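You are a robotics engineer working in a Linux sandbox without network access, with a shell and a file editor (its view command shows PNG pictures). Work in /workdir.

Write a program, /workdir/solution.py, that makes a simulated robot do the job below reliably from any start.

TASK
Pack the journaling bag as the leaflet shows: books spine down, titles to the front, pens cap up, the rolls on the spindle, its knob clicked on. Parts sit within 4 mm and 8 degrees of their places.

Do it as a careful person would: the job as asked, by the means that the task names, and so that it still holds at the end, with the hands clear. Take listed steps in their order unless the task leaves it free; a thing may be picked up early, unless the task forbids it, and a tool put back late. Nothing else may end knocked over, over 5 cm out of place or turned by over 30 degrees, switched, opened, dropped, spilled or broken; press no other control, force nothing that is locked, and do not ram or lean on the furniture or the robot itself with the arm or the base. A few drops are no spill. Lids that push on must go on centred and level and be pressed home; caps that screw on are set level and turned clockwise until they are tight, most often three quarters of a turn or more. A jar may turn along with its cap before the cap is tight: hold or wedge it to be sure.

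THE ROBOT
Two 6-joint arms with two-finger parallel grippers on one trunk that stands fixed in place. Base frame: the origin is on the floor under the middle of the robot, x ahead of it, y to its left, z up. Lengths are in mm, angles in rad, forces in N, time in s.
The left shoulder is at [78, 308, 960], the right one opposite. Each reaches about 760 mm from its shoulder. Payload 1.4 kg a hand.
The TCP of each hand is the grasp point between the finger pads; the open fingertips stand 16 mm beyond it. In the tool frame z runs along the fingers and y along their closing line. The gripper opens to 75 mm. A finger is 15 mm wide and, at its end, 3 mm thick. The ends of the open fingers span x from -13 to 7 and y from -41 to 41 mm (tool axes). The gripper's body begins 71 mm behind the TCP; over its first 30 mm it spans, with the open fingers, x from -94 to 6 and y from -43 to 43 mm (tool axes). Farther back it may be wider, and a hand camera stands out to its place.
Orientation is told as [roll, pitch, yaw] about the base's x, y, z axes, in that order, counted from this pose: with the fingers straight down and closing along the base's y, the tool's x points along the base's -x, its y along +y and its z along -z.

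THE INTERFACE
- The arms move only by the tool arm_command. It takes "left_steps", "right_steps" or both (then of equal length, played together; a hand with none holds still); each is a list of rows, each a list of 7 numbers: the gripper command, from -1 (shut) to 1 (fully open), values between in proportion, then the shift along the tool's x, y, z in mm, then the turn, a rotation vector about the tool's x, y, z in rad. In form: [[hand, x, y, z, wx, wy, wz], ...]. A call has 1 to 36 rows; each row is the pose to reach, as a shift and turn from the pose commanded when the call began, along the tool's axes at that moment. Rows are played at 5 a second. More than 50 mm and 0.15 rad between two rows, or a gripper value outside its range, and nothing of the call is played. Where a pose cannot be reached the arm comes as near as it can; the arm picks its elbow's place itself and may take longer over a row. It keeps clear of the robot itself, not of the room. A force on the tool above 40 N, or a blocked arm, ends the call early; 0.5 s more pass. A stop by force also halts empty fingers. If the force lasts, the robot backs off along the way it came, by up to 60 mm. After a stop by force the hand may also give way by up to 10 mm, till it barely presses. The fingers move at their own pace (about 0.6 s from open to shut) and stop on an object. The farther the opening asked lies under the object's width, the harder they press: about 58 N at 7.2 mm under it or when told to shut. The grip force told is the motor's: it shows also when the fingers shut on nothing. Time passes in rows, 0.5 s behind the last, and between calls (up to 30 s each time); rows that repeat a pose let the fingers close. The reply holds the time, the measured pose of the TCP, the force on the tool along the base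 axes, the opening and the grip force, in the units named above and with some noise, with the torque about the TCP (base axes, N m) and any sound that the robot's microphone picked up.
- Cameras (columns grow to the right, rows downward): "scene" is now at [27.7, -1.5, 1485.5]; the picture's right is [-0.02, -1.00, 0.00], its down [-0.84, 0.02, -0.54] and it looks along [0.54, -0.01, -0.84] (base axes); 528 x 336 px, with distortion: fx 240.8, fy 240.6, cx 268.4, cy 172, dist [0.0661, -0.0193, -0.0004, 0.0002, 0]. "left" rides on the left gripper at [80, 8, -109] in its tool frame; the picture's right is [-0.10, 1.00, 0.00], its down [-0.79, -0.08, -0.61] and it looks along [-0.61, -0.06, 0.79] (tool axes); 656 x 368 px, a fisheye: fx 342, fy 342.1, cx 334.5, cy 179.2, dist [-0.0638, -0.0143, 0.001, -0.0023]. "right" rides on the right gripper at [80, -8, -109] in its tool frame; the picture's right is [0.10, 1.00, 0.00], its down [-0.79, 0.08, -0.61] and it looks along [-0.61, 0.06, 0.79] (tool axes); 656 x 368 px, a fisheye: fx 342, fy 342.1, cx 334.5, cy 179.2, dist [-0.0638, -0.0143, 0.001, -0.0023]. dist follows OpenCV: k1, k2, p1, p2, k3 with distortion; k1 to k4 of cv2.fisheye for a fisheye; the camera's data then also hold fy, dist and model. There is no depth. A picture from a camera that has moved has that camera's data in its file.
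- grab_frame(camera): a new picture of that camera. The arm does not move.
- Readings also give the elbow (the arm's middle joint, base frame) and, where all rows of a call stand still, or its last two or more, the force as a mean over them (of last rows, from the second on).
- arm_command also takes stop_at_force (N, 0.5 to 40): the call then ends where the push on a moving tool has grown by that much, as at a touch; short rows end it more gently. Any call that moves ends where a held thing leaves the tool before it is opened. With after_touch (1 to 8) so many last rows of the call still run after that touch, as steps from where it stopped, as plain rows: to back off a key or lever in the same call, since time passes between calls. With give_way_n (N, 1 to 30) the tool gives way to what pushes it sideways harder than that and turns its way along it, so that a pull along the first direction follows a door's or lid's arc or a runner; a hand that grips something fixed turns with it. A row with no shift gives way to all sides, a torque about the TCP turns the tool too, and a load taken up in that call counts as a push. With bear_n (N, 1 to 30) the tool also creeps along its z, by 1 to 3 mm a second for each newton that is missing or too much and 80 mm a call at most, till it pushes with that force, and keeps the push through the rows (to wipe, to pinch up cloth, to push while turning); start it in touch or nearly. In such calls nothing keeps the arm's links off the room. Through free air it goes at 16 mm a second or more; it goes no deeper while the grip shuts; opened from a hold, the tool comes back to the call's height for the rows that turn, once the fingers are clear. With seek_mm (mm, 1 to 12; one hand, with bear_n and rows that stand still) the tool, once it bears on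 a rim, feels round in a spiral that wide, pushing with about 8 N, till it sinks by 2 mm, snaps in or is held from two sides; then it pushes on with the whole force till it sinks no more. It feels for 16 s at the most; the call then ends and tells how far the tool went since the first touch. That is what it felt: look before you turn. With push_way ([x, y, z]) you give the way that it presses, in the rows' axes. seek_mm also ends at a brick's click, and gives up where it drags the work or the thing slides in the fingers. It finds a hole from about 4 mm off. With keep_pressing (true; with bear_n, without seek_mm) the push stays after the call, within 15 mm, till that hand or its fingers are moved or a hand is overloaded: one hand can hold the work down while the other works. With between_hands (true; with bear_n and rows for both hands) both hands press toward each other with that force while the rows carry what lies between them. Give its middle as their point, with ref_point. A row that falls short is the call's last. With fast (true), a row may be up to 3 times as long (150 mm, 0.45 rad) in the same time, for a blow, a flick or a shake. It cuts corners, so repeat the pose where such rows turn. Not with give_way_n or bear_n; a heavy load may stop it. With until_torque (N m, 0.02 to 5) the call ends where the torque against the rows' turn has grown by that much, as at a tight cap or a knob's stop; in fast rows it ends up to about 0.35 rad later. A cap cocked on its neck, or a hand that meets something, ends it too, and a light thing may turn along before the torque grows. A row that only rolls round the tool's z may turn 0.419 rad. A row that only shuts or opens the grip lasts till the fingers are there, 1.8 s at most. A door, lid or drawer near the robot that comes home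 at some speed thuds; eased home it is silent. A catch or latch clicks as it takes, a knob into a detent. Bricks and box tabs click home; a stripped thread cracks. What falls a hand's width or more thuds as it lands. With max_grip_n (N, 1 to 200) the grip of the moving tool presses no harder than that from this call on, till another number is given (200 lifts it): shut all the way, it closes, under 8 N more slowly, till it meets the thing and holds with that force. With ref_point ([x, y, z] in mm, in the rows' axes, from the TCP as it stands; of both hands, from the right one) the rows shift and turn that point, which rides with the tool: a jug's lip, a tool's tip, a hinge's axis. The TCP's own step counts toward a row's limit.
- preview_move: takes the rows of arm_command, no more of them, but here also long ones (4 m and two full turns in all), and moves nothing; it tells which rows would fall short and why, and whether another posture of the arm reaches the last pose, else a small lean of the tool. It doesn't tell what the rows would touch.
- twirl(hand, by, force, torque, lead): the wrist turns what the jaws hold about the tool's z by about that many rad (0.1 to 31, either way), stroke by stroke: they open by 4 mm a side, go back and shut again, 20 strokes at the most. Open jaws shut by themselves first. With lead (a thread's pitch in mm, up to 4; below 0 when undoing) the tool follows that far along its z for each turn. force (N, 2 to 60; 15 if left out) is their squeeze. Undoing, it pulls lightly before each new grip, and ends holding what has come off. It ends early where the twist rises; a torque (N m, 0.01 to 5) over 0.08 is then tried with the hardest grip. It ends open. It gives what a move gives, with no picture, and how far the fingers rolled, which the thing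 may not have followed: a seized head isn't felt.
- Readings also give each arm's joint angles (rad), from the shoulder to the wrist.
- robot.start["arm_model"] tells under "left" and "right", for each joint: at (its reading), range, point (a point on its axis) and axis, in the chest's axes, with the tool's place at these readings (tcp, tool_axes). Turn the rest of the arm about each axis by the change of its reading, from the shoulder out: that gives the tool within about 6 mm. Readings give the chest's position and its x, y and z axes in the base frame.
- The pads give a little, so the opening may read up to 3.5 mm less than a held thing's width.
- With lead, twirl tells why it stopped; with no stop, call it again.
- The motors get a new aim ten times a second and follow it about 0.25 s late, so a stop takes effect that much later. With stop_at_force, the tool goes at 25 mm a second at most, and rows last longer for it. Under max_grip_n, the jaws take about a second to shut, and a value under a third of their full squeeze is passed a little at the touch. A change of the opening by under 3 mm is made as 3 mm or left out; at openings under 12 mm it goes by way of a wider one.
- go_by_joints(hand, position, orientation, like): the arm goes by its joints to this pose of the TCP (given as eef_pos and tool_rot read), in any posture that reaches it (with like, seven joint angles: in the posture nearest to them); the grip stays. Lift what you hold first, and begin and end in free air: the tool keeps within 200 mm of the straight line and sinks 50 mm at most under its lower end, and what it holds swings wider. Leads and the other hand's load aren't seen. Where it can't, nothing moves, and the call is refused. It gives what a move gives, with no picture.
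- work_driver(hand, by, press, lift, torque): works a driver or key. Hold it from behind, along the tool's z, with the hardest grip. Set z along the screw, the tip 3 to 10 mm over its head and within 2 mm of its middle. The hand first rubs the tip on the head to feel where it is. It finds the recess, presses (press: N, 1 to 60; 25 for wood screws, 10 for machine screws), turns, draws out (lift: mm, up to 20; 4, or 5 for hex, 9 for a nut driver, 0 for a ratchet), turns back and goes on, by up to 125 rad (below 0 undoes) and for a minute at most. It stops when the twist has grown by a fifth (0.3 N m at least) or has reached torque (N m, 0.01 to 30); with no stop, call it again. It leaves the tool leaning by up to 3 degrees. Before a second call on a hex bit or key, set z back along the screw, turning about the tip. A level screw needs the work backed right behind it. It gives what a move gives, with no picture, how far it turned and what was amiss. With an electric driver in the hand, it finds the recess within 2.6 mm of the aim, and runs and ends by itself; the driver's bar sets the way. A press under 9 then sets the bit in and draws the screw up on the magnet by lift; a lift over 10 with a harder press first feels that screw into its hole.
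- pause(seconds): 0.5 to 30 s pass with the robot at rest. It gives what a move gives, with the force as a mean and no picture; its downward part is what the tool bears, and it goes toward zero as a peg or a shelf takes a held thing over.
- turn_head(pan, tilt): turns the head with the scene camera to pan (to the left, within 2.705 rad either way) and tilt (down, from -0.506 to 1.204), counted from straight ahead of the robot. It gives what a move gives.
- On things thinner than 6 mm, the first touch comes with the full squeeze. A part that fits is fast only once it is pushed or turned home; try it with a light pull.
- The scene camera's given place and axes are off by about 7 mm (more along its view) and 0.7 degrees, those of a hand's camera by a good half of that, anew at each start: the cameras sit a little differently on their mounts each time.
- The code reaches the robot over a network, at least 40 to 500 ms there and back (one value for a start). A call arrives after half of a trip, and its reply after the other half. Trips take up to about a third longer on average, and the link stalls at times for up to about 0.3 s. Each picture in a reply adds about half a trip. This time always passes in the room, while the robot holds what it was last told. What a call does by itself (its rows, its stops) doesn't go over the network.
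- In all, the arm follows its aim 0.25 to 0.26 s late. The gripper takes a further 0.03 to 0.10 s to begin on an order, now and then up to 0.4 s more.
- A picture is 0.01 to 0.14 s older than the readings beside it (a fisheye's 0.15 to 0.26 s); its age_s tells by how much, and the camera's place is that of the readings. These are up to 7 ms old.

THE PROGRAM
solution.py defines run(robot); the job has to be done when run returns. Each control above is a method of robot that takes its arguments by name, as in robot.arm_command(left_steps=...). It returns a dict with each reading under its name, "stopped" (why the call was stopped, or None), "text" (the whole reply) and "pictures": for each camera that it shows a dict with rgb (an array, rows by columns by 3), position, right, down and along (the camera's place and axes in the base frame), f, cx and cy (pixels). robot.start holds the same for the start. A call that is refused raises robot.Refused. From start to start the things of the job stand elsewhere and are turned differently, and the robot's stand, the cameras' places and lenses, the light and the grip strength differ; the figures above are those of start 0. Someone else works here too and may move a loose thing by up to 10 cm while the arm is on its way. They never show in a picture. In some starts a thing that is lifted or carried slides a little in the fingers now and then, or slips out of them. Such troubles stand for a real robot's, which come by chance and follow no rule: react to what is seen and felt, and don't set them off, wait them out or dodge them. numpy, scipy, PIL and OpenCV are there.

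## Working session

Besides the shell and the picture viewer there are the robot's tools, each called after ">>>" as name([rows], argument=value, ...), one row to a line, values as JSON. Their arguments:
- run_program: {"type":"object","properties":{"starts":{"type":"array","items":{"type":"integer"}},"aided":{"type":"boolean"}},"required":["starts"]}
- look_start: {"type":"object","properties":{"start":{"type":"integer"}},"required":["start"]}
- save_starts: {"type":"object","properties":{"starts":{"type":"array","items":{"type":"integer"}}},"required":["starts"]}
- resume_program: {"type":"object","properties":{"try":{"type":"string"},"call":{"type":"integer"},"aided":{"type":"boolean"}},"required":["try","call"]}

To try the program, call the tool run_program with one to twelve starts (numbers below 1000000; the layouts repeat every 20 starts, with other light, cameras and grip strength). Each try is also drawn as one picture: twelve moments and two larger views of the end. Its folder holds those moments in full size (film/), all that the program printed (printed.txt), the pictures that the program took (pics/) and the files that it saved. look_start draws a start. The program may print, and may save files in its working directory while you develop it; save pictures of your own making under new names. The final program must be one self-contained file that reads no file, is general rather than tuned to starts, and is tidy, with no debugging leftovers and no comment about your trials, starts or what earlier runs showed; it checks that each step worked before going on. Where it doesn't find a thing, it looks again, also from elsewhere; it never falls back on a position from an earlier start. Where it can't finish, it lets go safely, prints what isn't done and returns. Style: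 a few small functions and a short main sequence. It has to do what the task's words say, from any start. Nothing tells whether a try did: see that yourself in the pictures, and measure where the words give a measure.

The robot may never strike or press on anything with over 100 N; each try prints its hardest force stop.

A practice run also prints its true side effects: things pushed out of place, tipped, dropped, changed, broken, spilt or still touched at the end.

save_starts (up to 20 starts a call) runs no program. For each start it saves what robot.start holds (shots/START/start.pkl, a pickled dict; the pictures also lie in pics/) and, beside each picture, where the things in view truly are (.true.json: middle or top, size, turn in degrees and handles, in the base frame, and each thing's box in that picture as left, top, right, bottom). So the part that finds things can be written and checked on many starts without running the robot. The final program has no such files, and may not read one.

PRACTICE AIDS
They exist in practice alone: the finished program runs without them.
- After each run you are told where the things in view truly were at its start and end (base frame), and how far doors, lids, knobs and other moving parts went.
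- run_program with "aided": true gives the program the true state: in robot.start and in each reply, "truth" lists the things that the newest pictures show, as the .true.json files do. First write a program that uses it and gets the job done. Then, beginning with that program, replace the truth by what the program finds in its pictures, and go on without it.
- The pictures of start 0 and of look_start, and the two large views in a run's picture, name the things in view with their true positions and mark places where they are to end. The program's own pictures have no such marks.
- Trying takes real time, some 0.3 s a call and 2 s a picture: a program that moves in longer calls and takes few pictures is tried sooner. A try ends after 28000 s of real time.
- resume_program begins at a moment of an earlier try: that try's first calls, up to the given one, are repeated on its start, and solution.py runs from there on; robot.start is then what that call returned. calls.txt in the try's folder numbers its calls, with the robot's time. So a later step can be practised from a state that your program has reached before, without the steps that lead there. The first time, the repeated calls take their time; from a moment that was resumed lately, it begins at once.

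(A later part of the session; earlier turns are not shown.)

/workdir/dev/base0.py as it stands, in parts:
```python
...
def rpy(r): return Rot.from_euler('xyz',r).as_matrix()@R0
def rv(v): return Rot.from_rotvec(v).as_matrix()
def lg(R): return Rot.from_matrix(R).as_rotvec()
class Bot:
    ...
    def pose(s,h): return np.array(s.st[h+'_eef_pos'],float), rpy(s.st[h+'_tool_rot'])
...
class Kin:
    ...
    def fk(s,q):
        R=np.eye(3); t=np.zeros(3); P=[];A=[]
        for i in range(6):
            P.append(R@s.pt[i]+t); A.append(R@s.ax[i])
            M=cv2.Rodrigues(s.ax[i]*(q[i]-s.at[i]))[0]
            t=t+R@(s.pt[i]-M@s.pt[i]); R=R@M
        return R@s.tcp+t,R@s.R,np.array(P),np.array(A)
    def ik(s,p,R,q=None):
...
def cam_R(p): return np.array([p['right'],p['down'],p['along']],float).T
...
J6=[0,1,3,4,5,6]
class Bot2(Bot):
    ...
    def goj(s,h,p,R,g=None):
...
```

View /workdir/v/a.png

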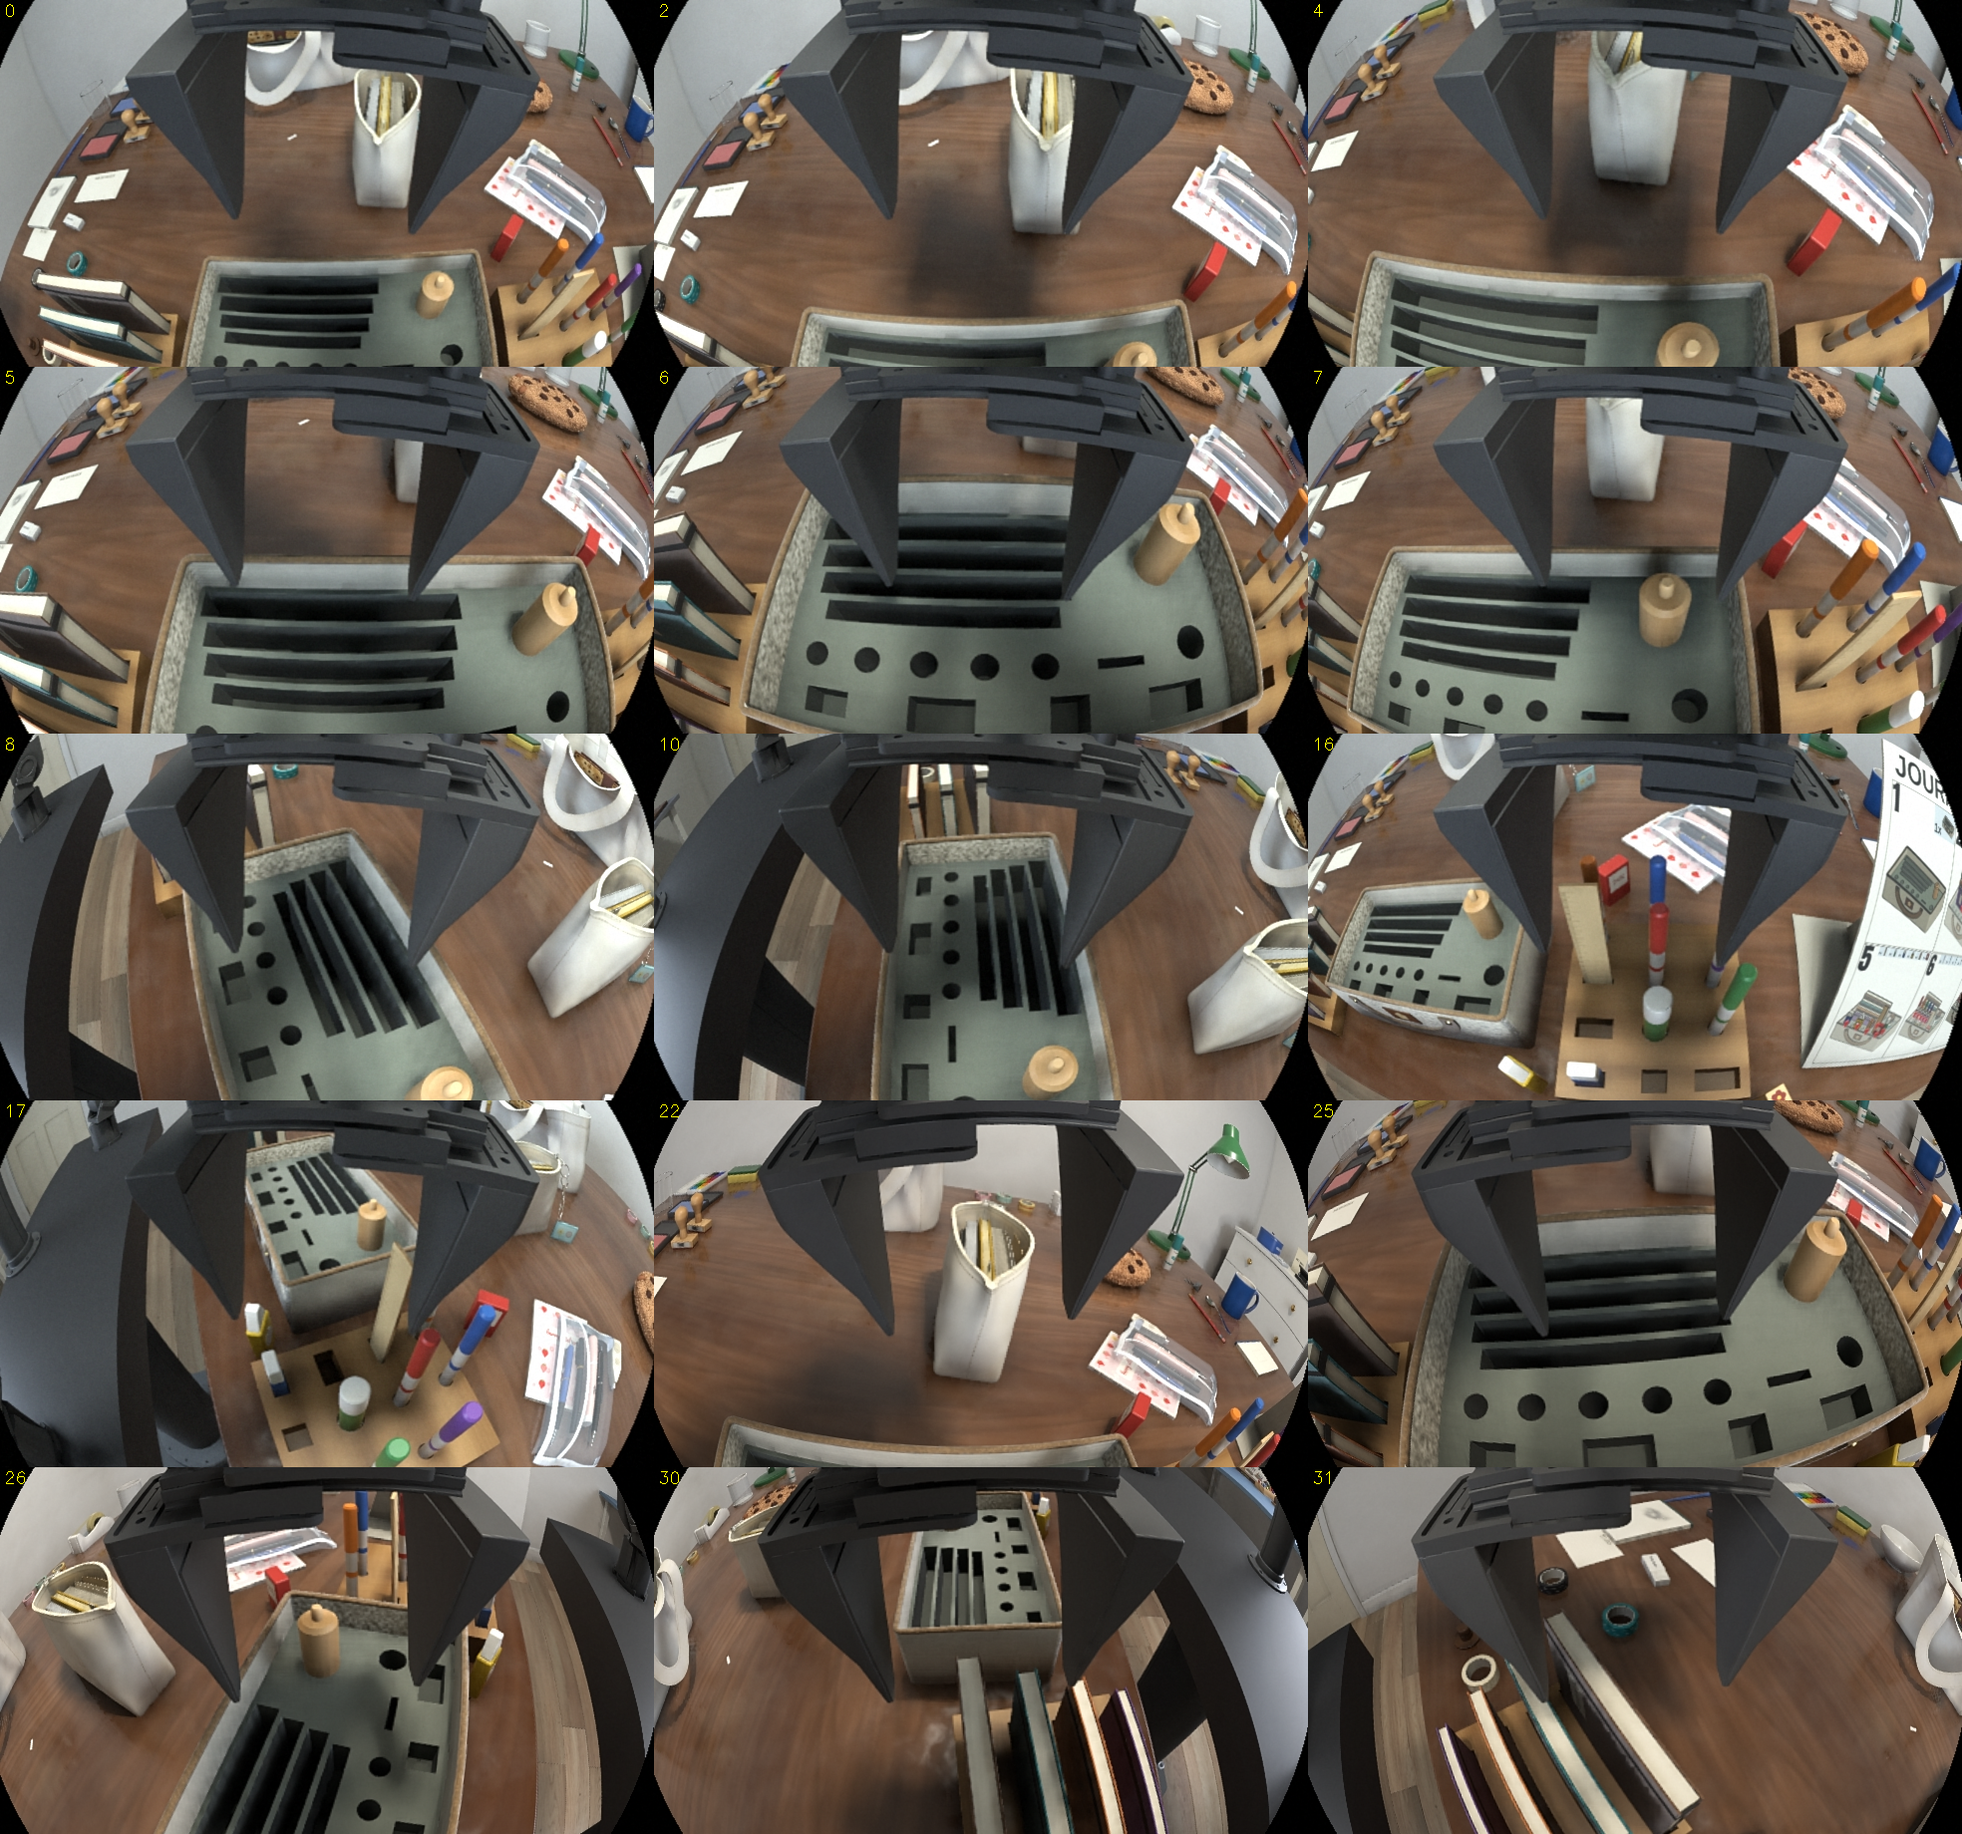

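```bash
cd /workdir; cat >> dev/base0.py <<'EOF'
def T4(R,p):
    T=np.eye(4); T[:3,:3]=R; T[:3,3]=p; return T
def orth(R):
    u,_,v=np.linalg.svd(R); return u@v
def cam_T(p): return T4(orth(cam_R(p)),p['position'])
def Rz(a): return rv([0,0,a])
def proj(p,X):
    "camera-frame points to pixels"
    X=np.asarray(X,float); x,y,z=X[...,0],X[...,1],X[...,2]; k=p['dist']
    if p['model']=='fisheye':
        r=np.hypot(x,y)+1e-9; t=np.arctan2(r,z); t2=t*t
        s=t*(1+t2*(k[0]+t2*(k[1]+t2*(k[2]+t2*k[3]))))/r
        a,b=x*s,y*s
    else:
        z=np.maximum(z,1e-3); x,y=x/z,y/z; r2=x*x+y*y; s=1+r2*(k[0]+r2*(k[1]+r2*k[4]))
        a=x*s+2*k[2]*x*y+k[3]*(r2+2*x*x); b=y*s+k[2]*(r2+2*y*y)+2*k[3]*x*y
    return np.stack([p['f']*a+p['cx'],p['fy']*b+p['cy']],-1)
def ap(T,X): return np.asarray(X,float)@T[:3,:3].T+T[:3,3]
inv=np.linalg.inv
def rect(p,Tco,xr,yr,z,s=4):
    xs=np.arange(xr[0],xr[1],1/s); ys=np.arange(yr[1],yr[0],-1/s)
    X,Y=np.meshgrid(xs,ys); uv=proj(p,ap(Tco,np.stack([X,Y,X*0+z],-1))).astype(np.float32)
    return cv2.remap(p['rgb'],uv[...,0],uv[...,1],cv2.INTER_CUBIC)
def grid(im,xr,yr,s,d=10):
    im=im.copy()
    for x in range(int(np.ceil(xr[0]/d))*d,xr[1],d):
        u=int((x-xr[0])*s); cv2.line(im,(u,0),(u,8),(255,255,0))
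        if x%(2*d)==0: cv2.putText(im,str(x),(u-10,20),0,0.4,(255,255,0))
    for y in range(int(np.ceil(yr[0]/d))*d,yr[1],d):
        v=int((yr[1]-y)*s); cv2.line(im,(0,v),(8,v),(255,255,0))
        if y%(2*d)==0: cv2.putText(im,str(y),(10,v+4),0,0.4,(255,255,0))
    return im
def save(f,im): cv2.imwrite('/workdir/v/'+f+'.png',np.ascontiguousarray(im[...,::-1]))
EOF
cd dev; cat > t.py <<'EOF'
from base0 import *
L=pickle.load(open('../runs/005_start5/log.pkl','rb'))['log']
B=T4(Rz(-np.pi/2),[384,-46,750])
out=[]
for i in [12,6,25,10]:
    p=L[i]['pic']; out.append(grid(rect(p,inv(cam_T(p))@B,(-160,160),(-100,100),40,3),(-160,160),(-100,100),3))
save('a',np.vstack([np.hstack(out[:2]),np.hstack(out[2:])]))
for l in L[::3]:
    h=l['h']; T=T4(rpy(l['st'][h+'_tool_rot']),l['st'][h+'_eef_pos'])
    print(h,(T[:3,3]-l['cmd'][0]).round(1),np.degrees(lg(T[:3,:3]@l['cmd'][1].T)).round(1),(inv(T)@cam_T(l['pic']))[:3,3].round(1),l['st'][h+'_force'])
print(L[0]['pic']['f'],L[0]['pic']['dist'],L[-1]['pic']['f'],L[-1]['pic']['dist'])
EOF
python3 t.py
```

```text
right [ 0.6 -1.9  2.5] [ 0.2 -0.5  0.3] [  80.6   -8.4 -110.2] [-1.2, -2.1, -1.5]
right [-0.5 -2.   7. ] [ 0.  -0.4  0.4] [  80.7   -8.1 -110. ] [-2.9, -2.0, -0.3]
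right [ 0.4 -1.2 -6. ] [-0.3  0.9  0.1] [  80.5   -8.4 -110. ] [2.2, 2.0, -0.7]
right [ 0.8 -0.9  4.5] [ 0.5 -0.2 -0.6] [  80.3   -7.4 -110.1] [-2.5, -3.1, -1.7]
right [ 0.9 -0.9 -2.8] [-0.3  0.3 -0.5] [  80.4   -8.3 -110.5] [0.4, 0.1, 0.0]
right [-2.2  2.7  1.6] [ 0.3 -0.5 -0.2] [  81.    -8.4 -110. ] [-1.3, 0.0, -1.3]
right [-2.7  1.2 -0.5] [0.1 0.3 0.6] [  80.2   -8.6 -109.9] [-0.3, 0.1, -0.1]
left [-2.8 -0.4  3.7] [-0.4  0.1  0.3] [  80.7    7.9 -108.8] [0.7, -0.8, 0.3]
left [ 2.8 -0.5  5.3] [-1.  -0.6 -0.1] [  80.4    7.7 -108.9] [-0.6, 0.5, 1.4]
left [0.7 0.5 3.7] [-0.5  0.2  0.6] [  80.1    7.4 -108.8] [-0.6, 2.1, 0.1]
left [ 0.1  0.1 -1.3] [0.9 0.4 0.3] [  80.4    7.2 -108.4] [2.8, -1.5, 0.0]
left [ 1.9  1.7 -0.2] [ 0.   0.5 -0.1] [  81.1    8.  -108.5] [2.1, -0.4, 0.7]
342.0 [-0.0638 -0.0143  0.001  -0.0023] 342.0 [-0.0638 -0.0143  0.001  -0.0023]
```

View /workdir/v/a.png

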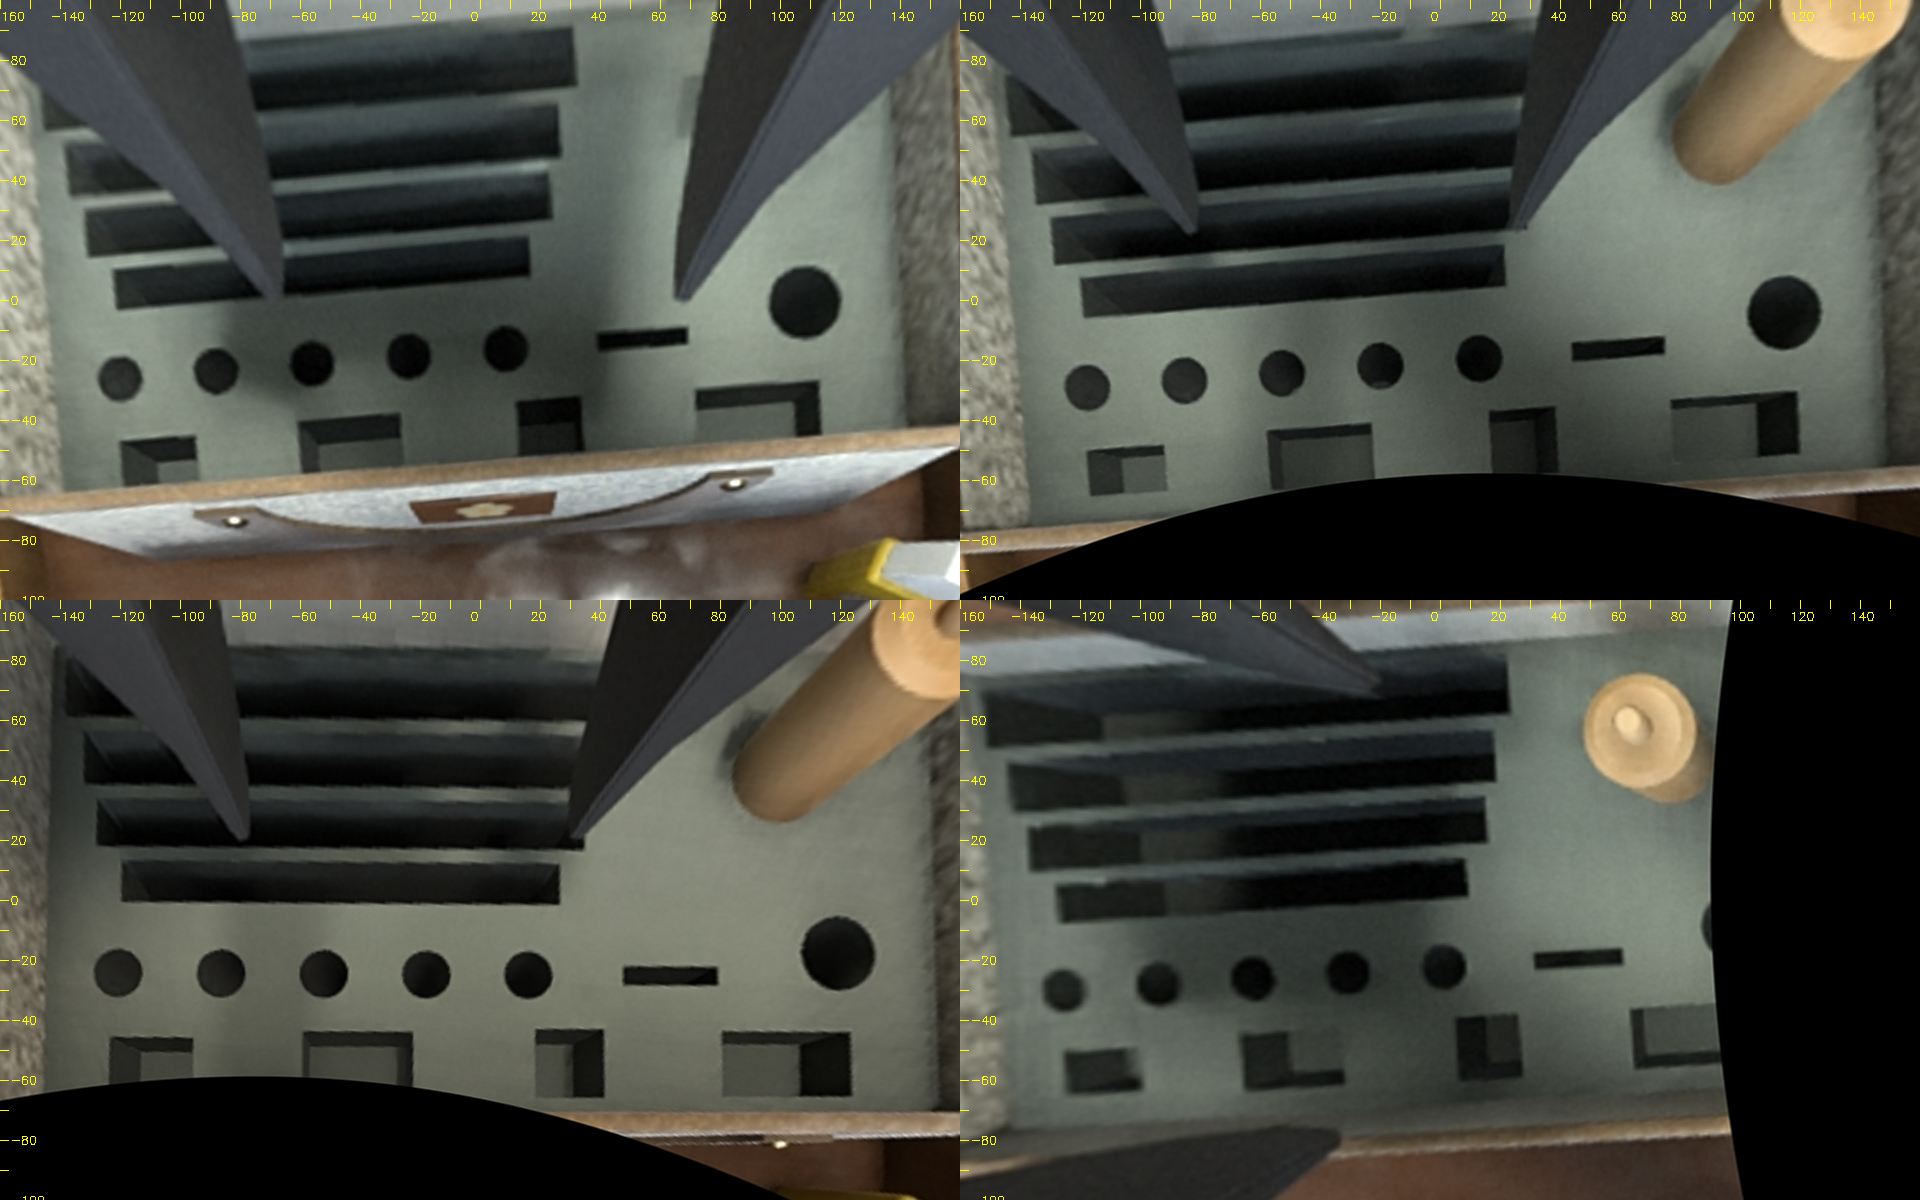

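```bash
cd /workdir/dev; cat > ba_bag.py <<'EOF'
from base0 import *
from scipy.ndimage import map_coordinates, gaussian_filter
from scipy.optimize import least_squares
import sys
L=pickle.load(open('../runs/005_start5/log.pkl','rb'))['log']
B=T4(Rz(-np.pi/2),[384,-46,750])
ZD=54
HOLES=[['r',-43,58.3,162,17.5],['r',-43,37.5,150,15.8],['r',-43,18.3,142,13.7],['r',-43,1.2,127,11.7]]+[['c',-108+30*i,-25.5,13.8,13.8] for i in range(5)]+[['r',53.4,-26,27.8,5.3],['c',102.4,-19.5,21.3,21.3],['r',-98.4,-52,24,14],['r',-38,-52,32,18],['r',24,-52,20,20],['r',87.3,-52,37.7,18.7]]
def unit():
    out=[]
    for k,(kind,x,y,a,b) in enumerate(HOLES):
        if kind=='c':
            for t in np.arange(0,2*np.pi,2*np.pi/20): out.append([k,.5*np.cos(t),.5*np.sin(t),np.cos(t),np.sin(t)])
        else:
            for s in(-1,1):
                for t in np.linspace(-.5+1.5/a,.5-1.5/a,int(a/3)): out.append([k,t,s*.5,0,s])
                for t in np.linspace(-.5+1.5/b,.5-1.5/b,max(2,int(b/2.5))): out.append([k,s*.5,t,s,0])
    return np.array(out)
U=unit(); KI=U[:,0].astype(int)
G0=np.array([h[1:] for h in HOLES],float)
def pts(G): return np.c_[G[KI,:2]+G[KI,2:]*U[:,1:3],np.full(len(U),ZD)]
NRM=np.c_[U[:,3:5],np.zeros(len(U))]
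def gmask(h):
    S=np.array([l['pic']['rgb'] for l in L if l['h']==h],float).mean(-1)
    m=(S.std(0)<22)&(S.mean(0)<110)
    m=cv2.morphologyEx(m.astype(np.uint8),cv2.MORPH_OPEN,np.ones((3,3)))
    P=np.array([[235,222],[245,30],[335,30],[335,70],[420,85],[410,238],[420,238],[545,85],[500,0],[180,0],[122,75],[230,222]])
    if h=='left': P=np.array([[243,238],[228,85],[328,70],[328,30],[403,30],[415,222],[425,222],[535,75],[480,0],[160,0],[100,80],[235,238]])
    m=np.zeros((368,656),np.uint8); cv2.fillPoly(m,[P],1); m=cv2.dilate(m,np.ones((11,11)))
    return m[::-1,::-1]>0
GM={h:gmask(h) for h in('left','right')}
def visible(l,Tco,X):
    p=l['pic']; uv=proj(p,ap(Tco,X)); o=inv(Tco)[:3,3]
    ok=(uv[:,0]>8)&(uv[:,0]<647)&(uv[:,1]>5)&(uv[:,1]<362)&(np.hypot(uv[:,0]-334,uv[:,1]-179)<320)
    iv=np.clip(uv.round().astype(int),0,[655,367]); ok&=~GM[l['h']][iv[:,1],iv[:,0]]
    Y=X+(o-X)*((80-X[:,2])/(o[2]-X[:,2]))[:,None]; ok&=(np.abs(Y[:,0])<127)&(np.abs(Y[:,1])<67)
    for z in range(60,112,8):
        Y=X+(o-X)*((z-X[:,2])/(o[2]-X[:,2]))[:,None]; ok&=np.hypot(Y[:,0]-87,Y[:,1]-36)>18
    return ok
def match(l,Tco,X,N,rng):
    p=l['pic']; ok=visible(l,Tco,X)
    uv=proj(p,ap(Tco,X)); t=proj(p,ap(Tco,X+np.cross([0,0,1],N)*.5))-uv; n=np.c_[t[:,1],-t[:,0]]; n/=np.linalg.norm(n,axis=1)[:,None]
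    n*=np.sign(((proj(p,ap(Tco,X+N*.5))-uv)*n).sum(1))[:,None]
    if 'g' not in l: l['g']=gaussian_filter(p['rgb'].astype(float).mean(-1),0.6)
    s=np.arange(-rng-1,rng+1.01,.5); Q=uv[:,None]+n[:,None]*s[:,None]
    I=map_coordinates(l['g'],[Q[...,1],Q[...,0]],order=1,mode='nearest'); D=I[:,2:]-I[:,:-2]; s=s[1:-1]
    k=np.clip(D.argmax(1),1,len(s)-2); r=np.arange(len(k)); a,b,c=D[r,k-1],D[r,k],D[r,k+1]
    d=s[k]+.25*(a-c)/np.minimum(a-2*b+c,-1e-6); ok&=(b>6)&(b>=a)&(b>=c)
    return ok,uv+n*d[:,None],n
def dT(v): return T4(rv(v[:3]),v[3:])
def refine(l,Tco,G,rngs=(10,6,4,2.5,2)):
    X=pts(G)
    for rng in rngs:
        ok,q,n=match(l,Tco,X,NRM,rng)
        if ok.sum()<40: return Tco,0,0
        f=lambda v:np.r_[((proj(l['pic'],ap(Tco@dT(v),X[ok]))-q[ok])*n[ok]).sum(1),v[:3]*10,v[3:]*.05]
        r=least_squares(f,np.zeros(6),loss='cauchy',f_scale=rng/5); Tco=Tco@dT(r.x)
    return Tco,ok.sum(),np.median(np.abs(r.fun[:-6]))
def coarse(l):
    p=l['pic']; T0=inv(cam_T(p))@B; best=None
    X=pts(G0); g=gaussian_filter(np.log(p['rgb'].astype(float).mean(-1)+10),1)
    for a in np.radians(np.arange(-6,7,1.5)):
      for dz in(-8,-4,0,4,8):
        T1=T0@dT(np.array([0,0,a,0,0,dz])); ok=visible(l,T1,X)
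        if ok.sum()<40: return None
        D=np.array([[x,y,0] for x in range(-20,21,2) for y in range(-20,21,2)])[:,None]
        sm=lambda Y:map_coordinates(g,proj(p,ap(T1,Y+D))[...,::-1].transpose(2,0,1),order=1,mode='nearest')
        sc=np.minimum(sm((X+NRM*2)[ok][::2])-sm((X-NRM*2)[ok][::2]),.5).mean(1); k=sc.argmax()
        if best is None or sc[k]>best[0]: best=(sc[k],T1@T4(np.eye(3),D[k,0]))
    return best[1]
if __name__=='__main__':
    P={}
    for i,l in enumerate(L):
        T=coarse(l)
        if T is None: continue
        T,n,e=refine(l,T,G0,(5,4,3,2.5,2))
        W=B@inv(T); C=cam_T(l['pic'])
        print(i,l['h'],n,round(e,2),(W[:3,3]-C[:3,3]).round(1),np.degrees(lg(W[:3,:3]@C[:3,:3].T)).round(1))
        if n>150 and e<.6: P[i]=T
    G=G0.copy(); ids=list(P)
    for it in range(3):
        M=[match(L[i],P[i],pts(G),NRM,2) for i in ids]
        def f(v):
            g=G0+v[:60].reshape(-1,4); X=pts(g); r=[v[:60]*.05,[(g[4,0]+108)*50,(g[8,0]-12)*50,(g[4,1]-g[8,1])*50,(g[4,1]+25.5)*50]]
            for k,i in enumerate(ids):
                ok,q,n=M[k]; r.append(((proj(L[i]['pic'],ap(P[i]@dT(v[60+6*k:66+6*k]),X[ok]))-q[ok])*n[ok]).sum(1))
            return np.concatenate(r)
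        r=least_squares(f,np.r_[(G-G0).ravel(),np.zeros(6*len(ids))],loss='soft_l1',f_scale=.3,max_nfev=8,x_scale='jac')
        G=G0+r.x[:60].reshape(-1,4)
        for k,i in enumerate(ids): P[i]=P[i]@dT(r.x[60+6*k:66+6*k])
        print(np.median(np.abs(r.fun)))
    print(G.round(2)); pickle.dump((G,P),open('bag.pkl','wb'))
EOF
time python3 ba_bag.py
```

```text
0 right 420 0.14 [13.2 -0.9  1.2] [ 1.5  3.8 -3.5]
1 right 283 0.2 [7.7 1.7 0.4] [ 1.2  3.1 -3.3]
2 right 78 0.19 [ 3.6 -7.6 -5.7] [ 3.4  2.2 -3. ]
3 right 75 0.28 [-26.5  22.6 -15.4] [-4. -8. -6.]
4 right 281 0.19 [ 6.9 -2.4 -6.8] [ 2.8  2.5 -3.4]
5 right 401 0.37 [ 9.3 -0.2 -0.7] [ 0.6  2.9 -4. ]
6 right 522 0.35 [ 9.8 -1.6  0.4] [ 1.  3. -4.]
7 right 591 0.31 [ 8.   0.5 -1.9] [ 1.9  2.6 -3.6]
8 right 548 0.24 [ 1.3 -8.  -7.4] [ 1.4  2.9 -3.6]
9 right 384 0.28 [  6.9 -11.8  -8.7] [ 1.   4.4 -3.7]
10 right 618 0.3 [-1.6 -7.2 -8.3] [ 1.1  2.8 -3.6]
11 right 445 0.19 [18.2 -1.1 -1. ] [ 0.8  3.1 -3.8]
12 right 492 0.3 [ 9.1 -0.7  0.7] [ 1.1  2.6 -3.9]
13 right 381 0.2 [ 9.1 -1.6  1.1] [ 1.1  2.5 -3.5]
14 right 622 0.22 [ 4.9 -0.9  2.2] [ 1.7  3.4 -2.2]
15 right 678 0.22 [ 4.2  3.4 -3.4] [ 2.5  1.4 -3.6]
16 right 649 0.22 [ 4.6  5.3 -4.4] [ 2.6  1.2 -3.6]
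17 right 606 0.19 [-6.3 -1.  -7.9] [ 2.1  1.3 -4. ]
18 right 63 0.14 [13.5 -3.9 -0.8] [ 3.4  1.5 -3.4]
19 left 656 0.17 [ 6.8 -0.8 -8.4] [-0.7 -1.5  0. ]
20 left 347 0.16 [ 3.9 -6.5 -9.6] [-0.  -1.1  0.3]
21 left 155 0.42 [-65.2  83.6 -53.8] [-16.6 -19.1 -10.4]
23 left 78 0.14 [ 10.1 -15.3  -3.2] [2.2 1.7 0.9]
24 left 440 0.34 [ 3.8  0.1 -9.7] [-1. -1. -0.]
25 left 532 0.35 [ 3.8 -1.7 -8.3] [-0.3 -0.7  0. ]
26 left 328 0.28 [  4.3  -5.  -10.5] [-1.2 -0.8  0.1]
27 left 76 0.17 [  5.6  -6.8 -11.3] [-1.1  0.3 -0.1]
28 left 478 0.31 [  3.4  -8.5 -10.4] [-1.  -0.6 -0.1]
29 left 647 0.32 [  2.8  -8.  -10.3] [-1.2 -1.2 -0.1]
30 left 582 0.26 [ 8.5 -8.4 -8.5] [-0.9 -0.8 -0.1]
32 left 637 0.2 [ 7.4  0.2 -8.1] [-0.7 -1.3  0.1]
33 left 473 0.16 [ 5.8  0.3 -5.8] [-0.5 -1.6  0. ]
0.16352534194018753
0.15236566575809224
0.1504682465735473
[[ -43.03   59.42  163.1    18.03]
 [ -43.05   38.11  151.24   16.1 ]
 [ -43.07   18.77  143.31   14.2 ]
 [ -43.04    1.37  128.44   12.23]
 [-107.99  -25.7    13.78   13.73]
 [ -77.95  -25.75   13.8    13.77]
 [ -48.03  -25.72   13.78   13.69]
 [ -18.08  -25.73   13.73   13.64]
 [  11.93  -25.7    13.73   13.68]
 [  53.69  -25.73   27.71    5.34]
 [ 103.5   -18.77   21.67   21.59]
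 [ -97.97  -51.7    24.07   14.09]
 [ -38.02  -51.62   32.05   17.99]
 [  23.81  -51.59   20.02   19.93]
 [  87.56  -51.59   37.96   18.91]]
real	0m23.590s
user	0m27.056s
sys	0m0.376s
```

```bash
cd /workdir/dev; cat > t.py <<'EOF'
from base0 import *
from scipy.optimize import least_squares
np.set_printoptions(suppress=True,linewidth=170)
D=pickle.load(open('../runs/005_start5/log.pkl','rb')); L=D['log']
G,P=pickle.load(open('bag.pkl','rb'))
K={h:Kin(D['model'][h],np.array([0,0,960.])) for h in('left','right')}
prev=None
for i,l in enumerate(L):
    h=l['h']; q=np.array(l['st'][h+'_joint angles'])[J6]
    T=T4(rpy(l['st'][h+'_tool_rot']),l['st'][h+'_eef_pos'])
    qm=K[h].ik(T[:3,3],T[:3,:3],q)[0]; qc=K[h].ik(*l['cmd'],q)[0]
    l['q']=qm; l['T']=T; l['dir']=np.sign(qc-prev) if prev is not None else np.zeros(6)
    if i<12 or i>27: print(i,h[0],'lag',((qc-qm)*1000).round().astype(int),'move',((qc-prev)*1000).round().astype(int) if prev is not None else '','fk',((q-qm)*1000).round().astype(int))
    prev=qc
B=T4(Rz(-np.pi/2),[384,-46,750])
ids=[i for i in P if i not in(21,3)]
def dT(v): return T4(rv(v[:3]),v[3:])
def tau(k,q):
    p,R,Pj,A=k.fk(q); g=np.array([0,0,-1.])
    ms=[(2,(Pj[1]+Pj[2])/2,1.5),(3,(Pj[2]+Pj[3])/2,1.0),(4,Pj[4],.4),(5,Pj[5],.4),(6,p+R@[-44,0,-90],.7)]
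    return np.array([sum(A[j]@np.cross(c-Pj[j],g*m) for n,c,m in ms if n>j) for j in range(6)])*9.81e-3
for mode in ['off','off+grav','off+grav+back','off+grav+back+base']:
    def f(v):
        r=[v[:4]/[1,1,5,.01]]
        Bt=B@dT(np.array([0,0,v[3],*v[:3]]))
        for hi,h in enumerate(K):
            w=v[4+30*hi:34+30*hi]
            r+=[w[:6]/.05,w[6:9]/.007,w[9:12]/3,w[12:18]/(.02 if 'grav' in mode else 1e-7),w[18:24]/(.01 if 'back' in mode else 1e-7),w[24:27]/(.02 if 'base' in mode else 1e-7),w[27:]/(5 if 'base' in mode else 1e-7)]
        e=[]
        for i in ids:
            l=L[i]; h=l['h']; w=v[4:34] if h=='left' else v[34:64]
            if 'tau' not in l: l['tau']=tau(K[h],l['q'])
            if h+'C' not in D: D[h+'C']=inv(l['T'])@cam_T(l['pic'])
            p,R,_,_=K[h].fk(l['q']+w[:6]+w[12:18]*l['tau']+w[18:24]*l['dir'])
            S=T4(np.eye(3),K[h].pt[0])
            C=S@dT(w[24:])@inv(S)@T4(R,p)@D[h+'C']@dT(w[6:12]); W=Bt@inv(P[i])
            a=inv(W)@C; m=ap(P[i],[0,0,54])
            e.append(np.r_[lg(a[:3,:3])/.003,(ap(a,m)-m)/.5])
        f.e=np.array(e)
        return np.concatenate(r+e)
    r=least_squares(f,np.zeros(64),x_scale='jac',loss='soft_l1',max_nfev=30); f(r.x)
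    print(mode,'bag',r.x[:4].round(3),'rot deg',np.degrees(f.e[:,:3].std(0)*.003).round(2),'mm',(f.e[:,3:].std(0)*.5).round(2))
    for hi in range(2):
        w=r.x[4+30*hi:34+30*hi]; print('  off',np.degrees(w[:6]).round(1),'cam',np.degrees(w[6:9]).round(1),w[9:12].round(1),'grav',(w[12:18]*1000).round(1),'back',(w[18:24]*1000).round(1),'base',np.degrees(w[24:27]).round(1),w[27:].round(1))
EOF
python3 t.py
```

```text
0 r lag [ 4 10 -5  4 -1 10] move  fk [ 0 -1  2 -2  0  0]
1 r lag [ -5  11  -5  -7   1 -11] move [ -57  198 -172  -27    2  -57] fk [ 0  0  3 -1  0  1]
2 r lag [ -3   6   6 -12   1  -5] move [ -40  165 -180  -16    0  -39] fk [ 0  1 -4  2  0 -1]
3 r lag [  2  14   1 -10  -1   9] move [ 94 111 -84 -87  -4  94] fk [-1 -3  7 -4  2  0]
4 r lag [ -5 -22   6  -1   6  -5] move [-197  -75  144  140   11 -198] fk [ 0  1 -1  2  1  2]
5 r lag [ -1   2  20 -16   7   9] move [239  71 -14 -57  -1 239] fk [ 1 -3  6 -3  2  1]
6 r lag [  4 -22  12  -6   6   7] move [  17 -227  464 -206    2   17] fk [0 0 1 0 1 0]
7 r lag [ -3 -14   3  10   3  -8] move [-214 -187  160   27    0 -214] fk [-1 -1  1 -1 -1 -1]
8 r lag [ 3  9 -6  2  1 -5] move [ 272   95 -159   64    0 -928] fk [ 0 -2  1 -1 -1  0]
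9 r lag [ 4 12 -4  1  2 -7] move [ 143  270 -490  191    2 -157] fk [-1  1 -2  1  1  0]
10 r lag [ -6 -17  11  -8  -2 -12] move [-190 -432  637 -176   -2 -190] fk [ 0 -1  1  1  0 -2]
11 r lag [ -6 -15   5  -1  -2   6] move [-110  -29   45  -16    0 2390] fk [ 1 -1  2 -2  0 -1]
28 l lag [ -5 -11  -5   3  -4  -7] move [-137 -209  273  175  -11 -135] fk [ 0 -1  1 -1  1  1]
29 l lag [ -3 -16   8  -5  -6  -7] move [ -95 -201  314  -82   -2  -95] fk [-1  0  0  0 -1 -2]
30 l lag [ -5 -13   9  -8 -12 -10] move [-321 -347  522 -174    0 -321] fk [-1 -2  1 -2  0 -1]
31 l lag [ -6 -13   6  -4  -2   5] move [-244  -43   57  -14    0 2456] fk [ 1  0  0 -1  0 -2]
32 l lag [  6  13 -16   8   1  -6] move [   95   140  -191    51     0 -1105] fk [ 1  0  0  0  1 -1]
33 l lag [  9 -13  12  -8   3  11] move [  89 -325  578 -252    0   89] fk [ 0 -1  3 -2 -1  0]
off bag [ 5.11   0.765  7.099 -0.026] rot deg [0.24 0.26 0.25] mm [1.43 0.99 0.78]
  off [ 0.8  1.3 -2.2 -0.8 -0.  -0.6] cam [-0.2  0.2  0.1] [ 1.5  2.6 -0.1] grav [ 0.  0.  0.  0.  0. -0.] back [-0. -0.  0. -0.  0. -0.] base [ 0. -0. -0.] [-0.  0. -0.]
  off [-2.6  0.1 -0.6  1.7 -2.3  2.7] cam [-0.2 -0.  -0.1] [ 1.8 -0.1 -1.1] grav [-0.  0. -0.  0. -0.  0.] back [-0. -0. -0.  0. -0. -0.] base [-0. -0. -0.] [ 0. -0.  0.]
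off+grav bag [ 4.591 -3.341  7.335 -0.021] rot deg [0.15 0.24 0.25] mm [0.99 0.85 0.72]
  off [ 1.2 -1.8  2.3 -0.9  0.1  0. ] cam [-0.1  0.1 -0. ] [2.8 1.3 3.5] grav [  0.    2.6 -10.    1.9   1.6  -0. ] back [-0. -0.  0. -0.  0. -0.] base [ 0. -0. -0.] [-0.  0. -0.]
  off [-2.2 -2.   2.   1.4 -2.2  2.8] cam [-0.1  0.  -0. ] [ 1.7 -0.8  0.7] grav [-0.   2.  -5.4 12.9 -5.3  0. ] back [-0. -0.  0. -0. -0. -0.] base [-0. -0. -0.] [ 0. -0.  0.]
off+grav+back bag [ 2.452 -2.764  6.209 -0.017] rot deg [0.16 0.24 0.2 ] mm [0.68 0.56 0.58]
  off [ 1.  -1.5 -0.8 -1.1  0.1 -0.1] cam [0.  0.2 0.1] [ 2.1 -0.5  1.9] grav [ 0.   2.4  0.2  3.3  1.  -0. ] back [-4.3 -1.7  0.5 -0.4 -0.6 -2.3] base [ 0. -0. -0.] [-0.  0. -0.]
  off [-2.  -1.7  1.2  1.3 -2.2  2.7] cam [-0.1  0.  -0. ] [ 2.1 -0.3  1.1] grav [ 0.   1.9 -3.3 10.3  2.6 -0. ] back [-2.8 -0.6  0.1 -0.8 -0.5 -0.5] base [-0. -0. -0.] [ 0. -0.  0.]
off+grav+back+base bag [ 0.003 -0.136  3.273 -0.004] rot deg [0.15 0.15 0.11] mm [0.36 0.33 0.49]
  off [ 0.5  1.3 -2.4 -2.1 -0.6  0.3] cam [-0.   0.3  0.1] [2.3 1.4 1.4] grav [-0.   0.2  8.3 -1.1  0.6  0. ] back [-2.7 -0.   0.6  0.  -0.6 -1.1] base [-0.1 -1.6 -0.1] [-0.5  2.6 -0.8]
  off [-1.  -0.9  1.2  1.2 -2.3  2.8] cam [ 0.  -0.  -0.1] [ 2.2 -0.6  1.8] grav [ 0.   1.6 -3.1  9.8  4.9 -0. ] back [-2.6 -0.7 -0.2 -0.8 -0.4 -0.4] base [ 0.1 -0.6 -0.2] [ 6.3 -2.5 -2.2]
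```

```bash
cd /workdir; cat dev/base0.py > solution.py; cat >> solution.py <<'EOF'
def run(robot):
    b=Bot2(robot); h='right'; K=b.K[h]; out=[]
    def rows(qs,tag,**kw):
        p0,Q=b.cmd[h]; R=[]
        for q in qs:
            a,M,_,_=K.fk(q); R.append([1.,*map(float,Q.T@(a-p0)),*map(float,lg(Q.T@M))])
        b.st=robot.arm_command(right_steps=R,**kw); b.cmd[h]=(a,M)
        qm=K.ik(*b.pose(h),q)[0]; out.append((tag,np.array(q),qm,b.st['time_s'],b.st['right_force'],b.st['chest position'],b.st['chest axes']))
        return qm
    b.goj(h,np.array([420,-100,930.]),rpy([0,0,0])); q0=b.qc.copy()
    amp=np.array([1.5,3,3,2.5,2.5,2.5])*1e-3
    for k in list(range(0,10))+list(range(10,-11,-1))+list(range(-10,1)):
        rows([q0+amp*k]*2,'step')
    rng=np.random.default_rng(0)
    A=np.array([9,25,22,16,14,16])*1e-3
    for n in (6,10,16):
        for t in range(6):
            q=q0+rng.uniform(-.03,.03,6)
            rows([q]*2,'plain')
            rows([q+A*(1-i/n)*(-1)**i for i in range(n)]+[q],'dith%d'%n)
    for n in (8,):
        for t in range(6):
            q=q0+rng.uniform(-.03,.03,6)
            rows([q+A*(1-(i//2)/n)*(-1)**(i//2) for i in range(2*n)]+[q],'slowdith')
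    for z in list(range(930,860,-5))+list(range(860,900,5)):
        q=K.ik(np.array([420,-100,z]),rpy([0,0,0]),q0)[0]; rows([q]*2,'line')
    for i in range(3):
        b.st=robot.pause(seconds=2); out.append(('pause',q,K.ik(*b.pose(h),q)[0],b.st['time_s'],b.st['right_force'],0,0))
    pickle.dump(out,open('out.pkl','wb'))
EOF
```

```text
(no output)
```

>>> run_program(starts=[5])

```text
start 5: the program ran to its end; ended at 166 s after 110 calls; force stops 0; side effects: none; picture: runs/006_start5/film.png
truly, at the start (base frame, mm): journaling bag middle [384.0, -46.0, 805.0], turned -90.0 degrees; ticket album middle [270.0, 216.0, 796.0], turned -85.0 degrees; pocket diary middle [308.0, 220.0, 802.0], turned -85.0 degrees; sketchbook middle [346.0, 224.0, 808.0], turned -85.0 degrees; travel journal middle [383.0, 227.0, 816.0], turned -85.0 degrees; felt pen middle [373.0, -295.0, 823.0], turned -90.0 degrees; felt pen middle [419.0, -243.0, 823.0], turned -90.0 degrees; felt pen middle [327.0, -347.0, 823.0], turned -90.0 degrees; felt pen middle [419.0, -295.0, 823.0], turned -90.0 degrees; felt pen middle [373.0, -347.0, 823.0], turned -90.0 degrees; short ruler middle [376.0, -243.0, 831.0], turned -90.0 degrees; paste stick middle [327.0, -295.0, 810.0], turned -90.0 degrees; sleeved eraser middle [281.0, -243.0, 798.0], turned -90.0 degrees; correction roller middle [279.0, -183.0, 786.0], turned -117.0 degrees; peg stamp middle [256.0, -391.0, 780.0], turned -157.0 degrees; small ink pad middle [505.0, -248.0, 777.0], turned 136.0 degrees
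truly, at the end (base frame, mm): journaling bag middle [384.0, -46.0, 805.0], turned -90.0 degrees; ticket album middle [270.0, 216.0, 796.0], turned -85.0 degrees; pocket diary middle [308.0, 220.0, 802.0], turned -85.0 degrees; sketchbook middle [346.0, 224.0, 808.0], turned -85.0 degrees; travel journal middle [383.0, 227.0, 816.0], turned -85.0 degrees; felt pen middle [373.0, -295.0, 823.0], turned -90.0 degrees; felt pen middle [419.0, -243.0, 823.0], turned -90.0 degrees; felt pen middle [327.0, -347.0, 823.0], turned -90.0 degrees; felt pen middle [419.0, -295.0, 823.0], turned -90.0 degrees; felt pen middle [373.0, -347.0, 823.0], turned -90.0 degrees; short ruler middle [376.0, -243.0, 831.0], turned -90.0 degrees; paste stick middle [327.0, -295.0, 810.0], turned -90.0 degrees; sleeved eraser middle [281.0, -243.0, 798.0], turned -90.0 degrees; correction roller middle [279.0, -183.0, 786.0], turned -117.0 degrees; peg stamp middle [256.0, -391.0, 780.0], turned -157.0 degrees; small ink pad middle [505.0, -248.0, 777.0], turned 136.0 degrees
```

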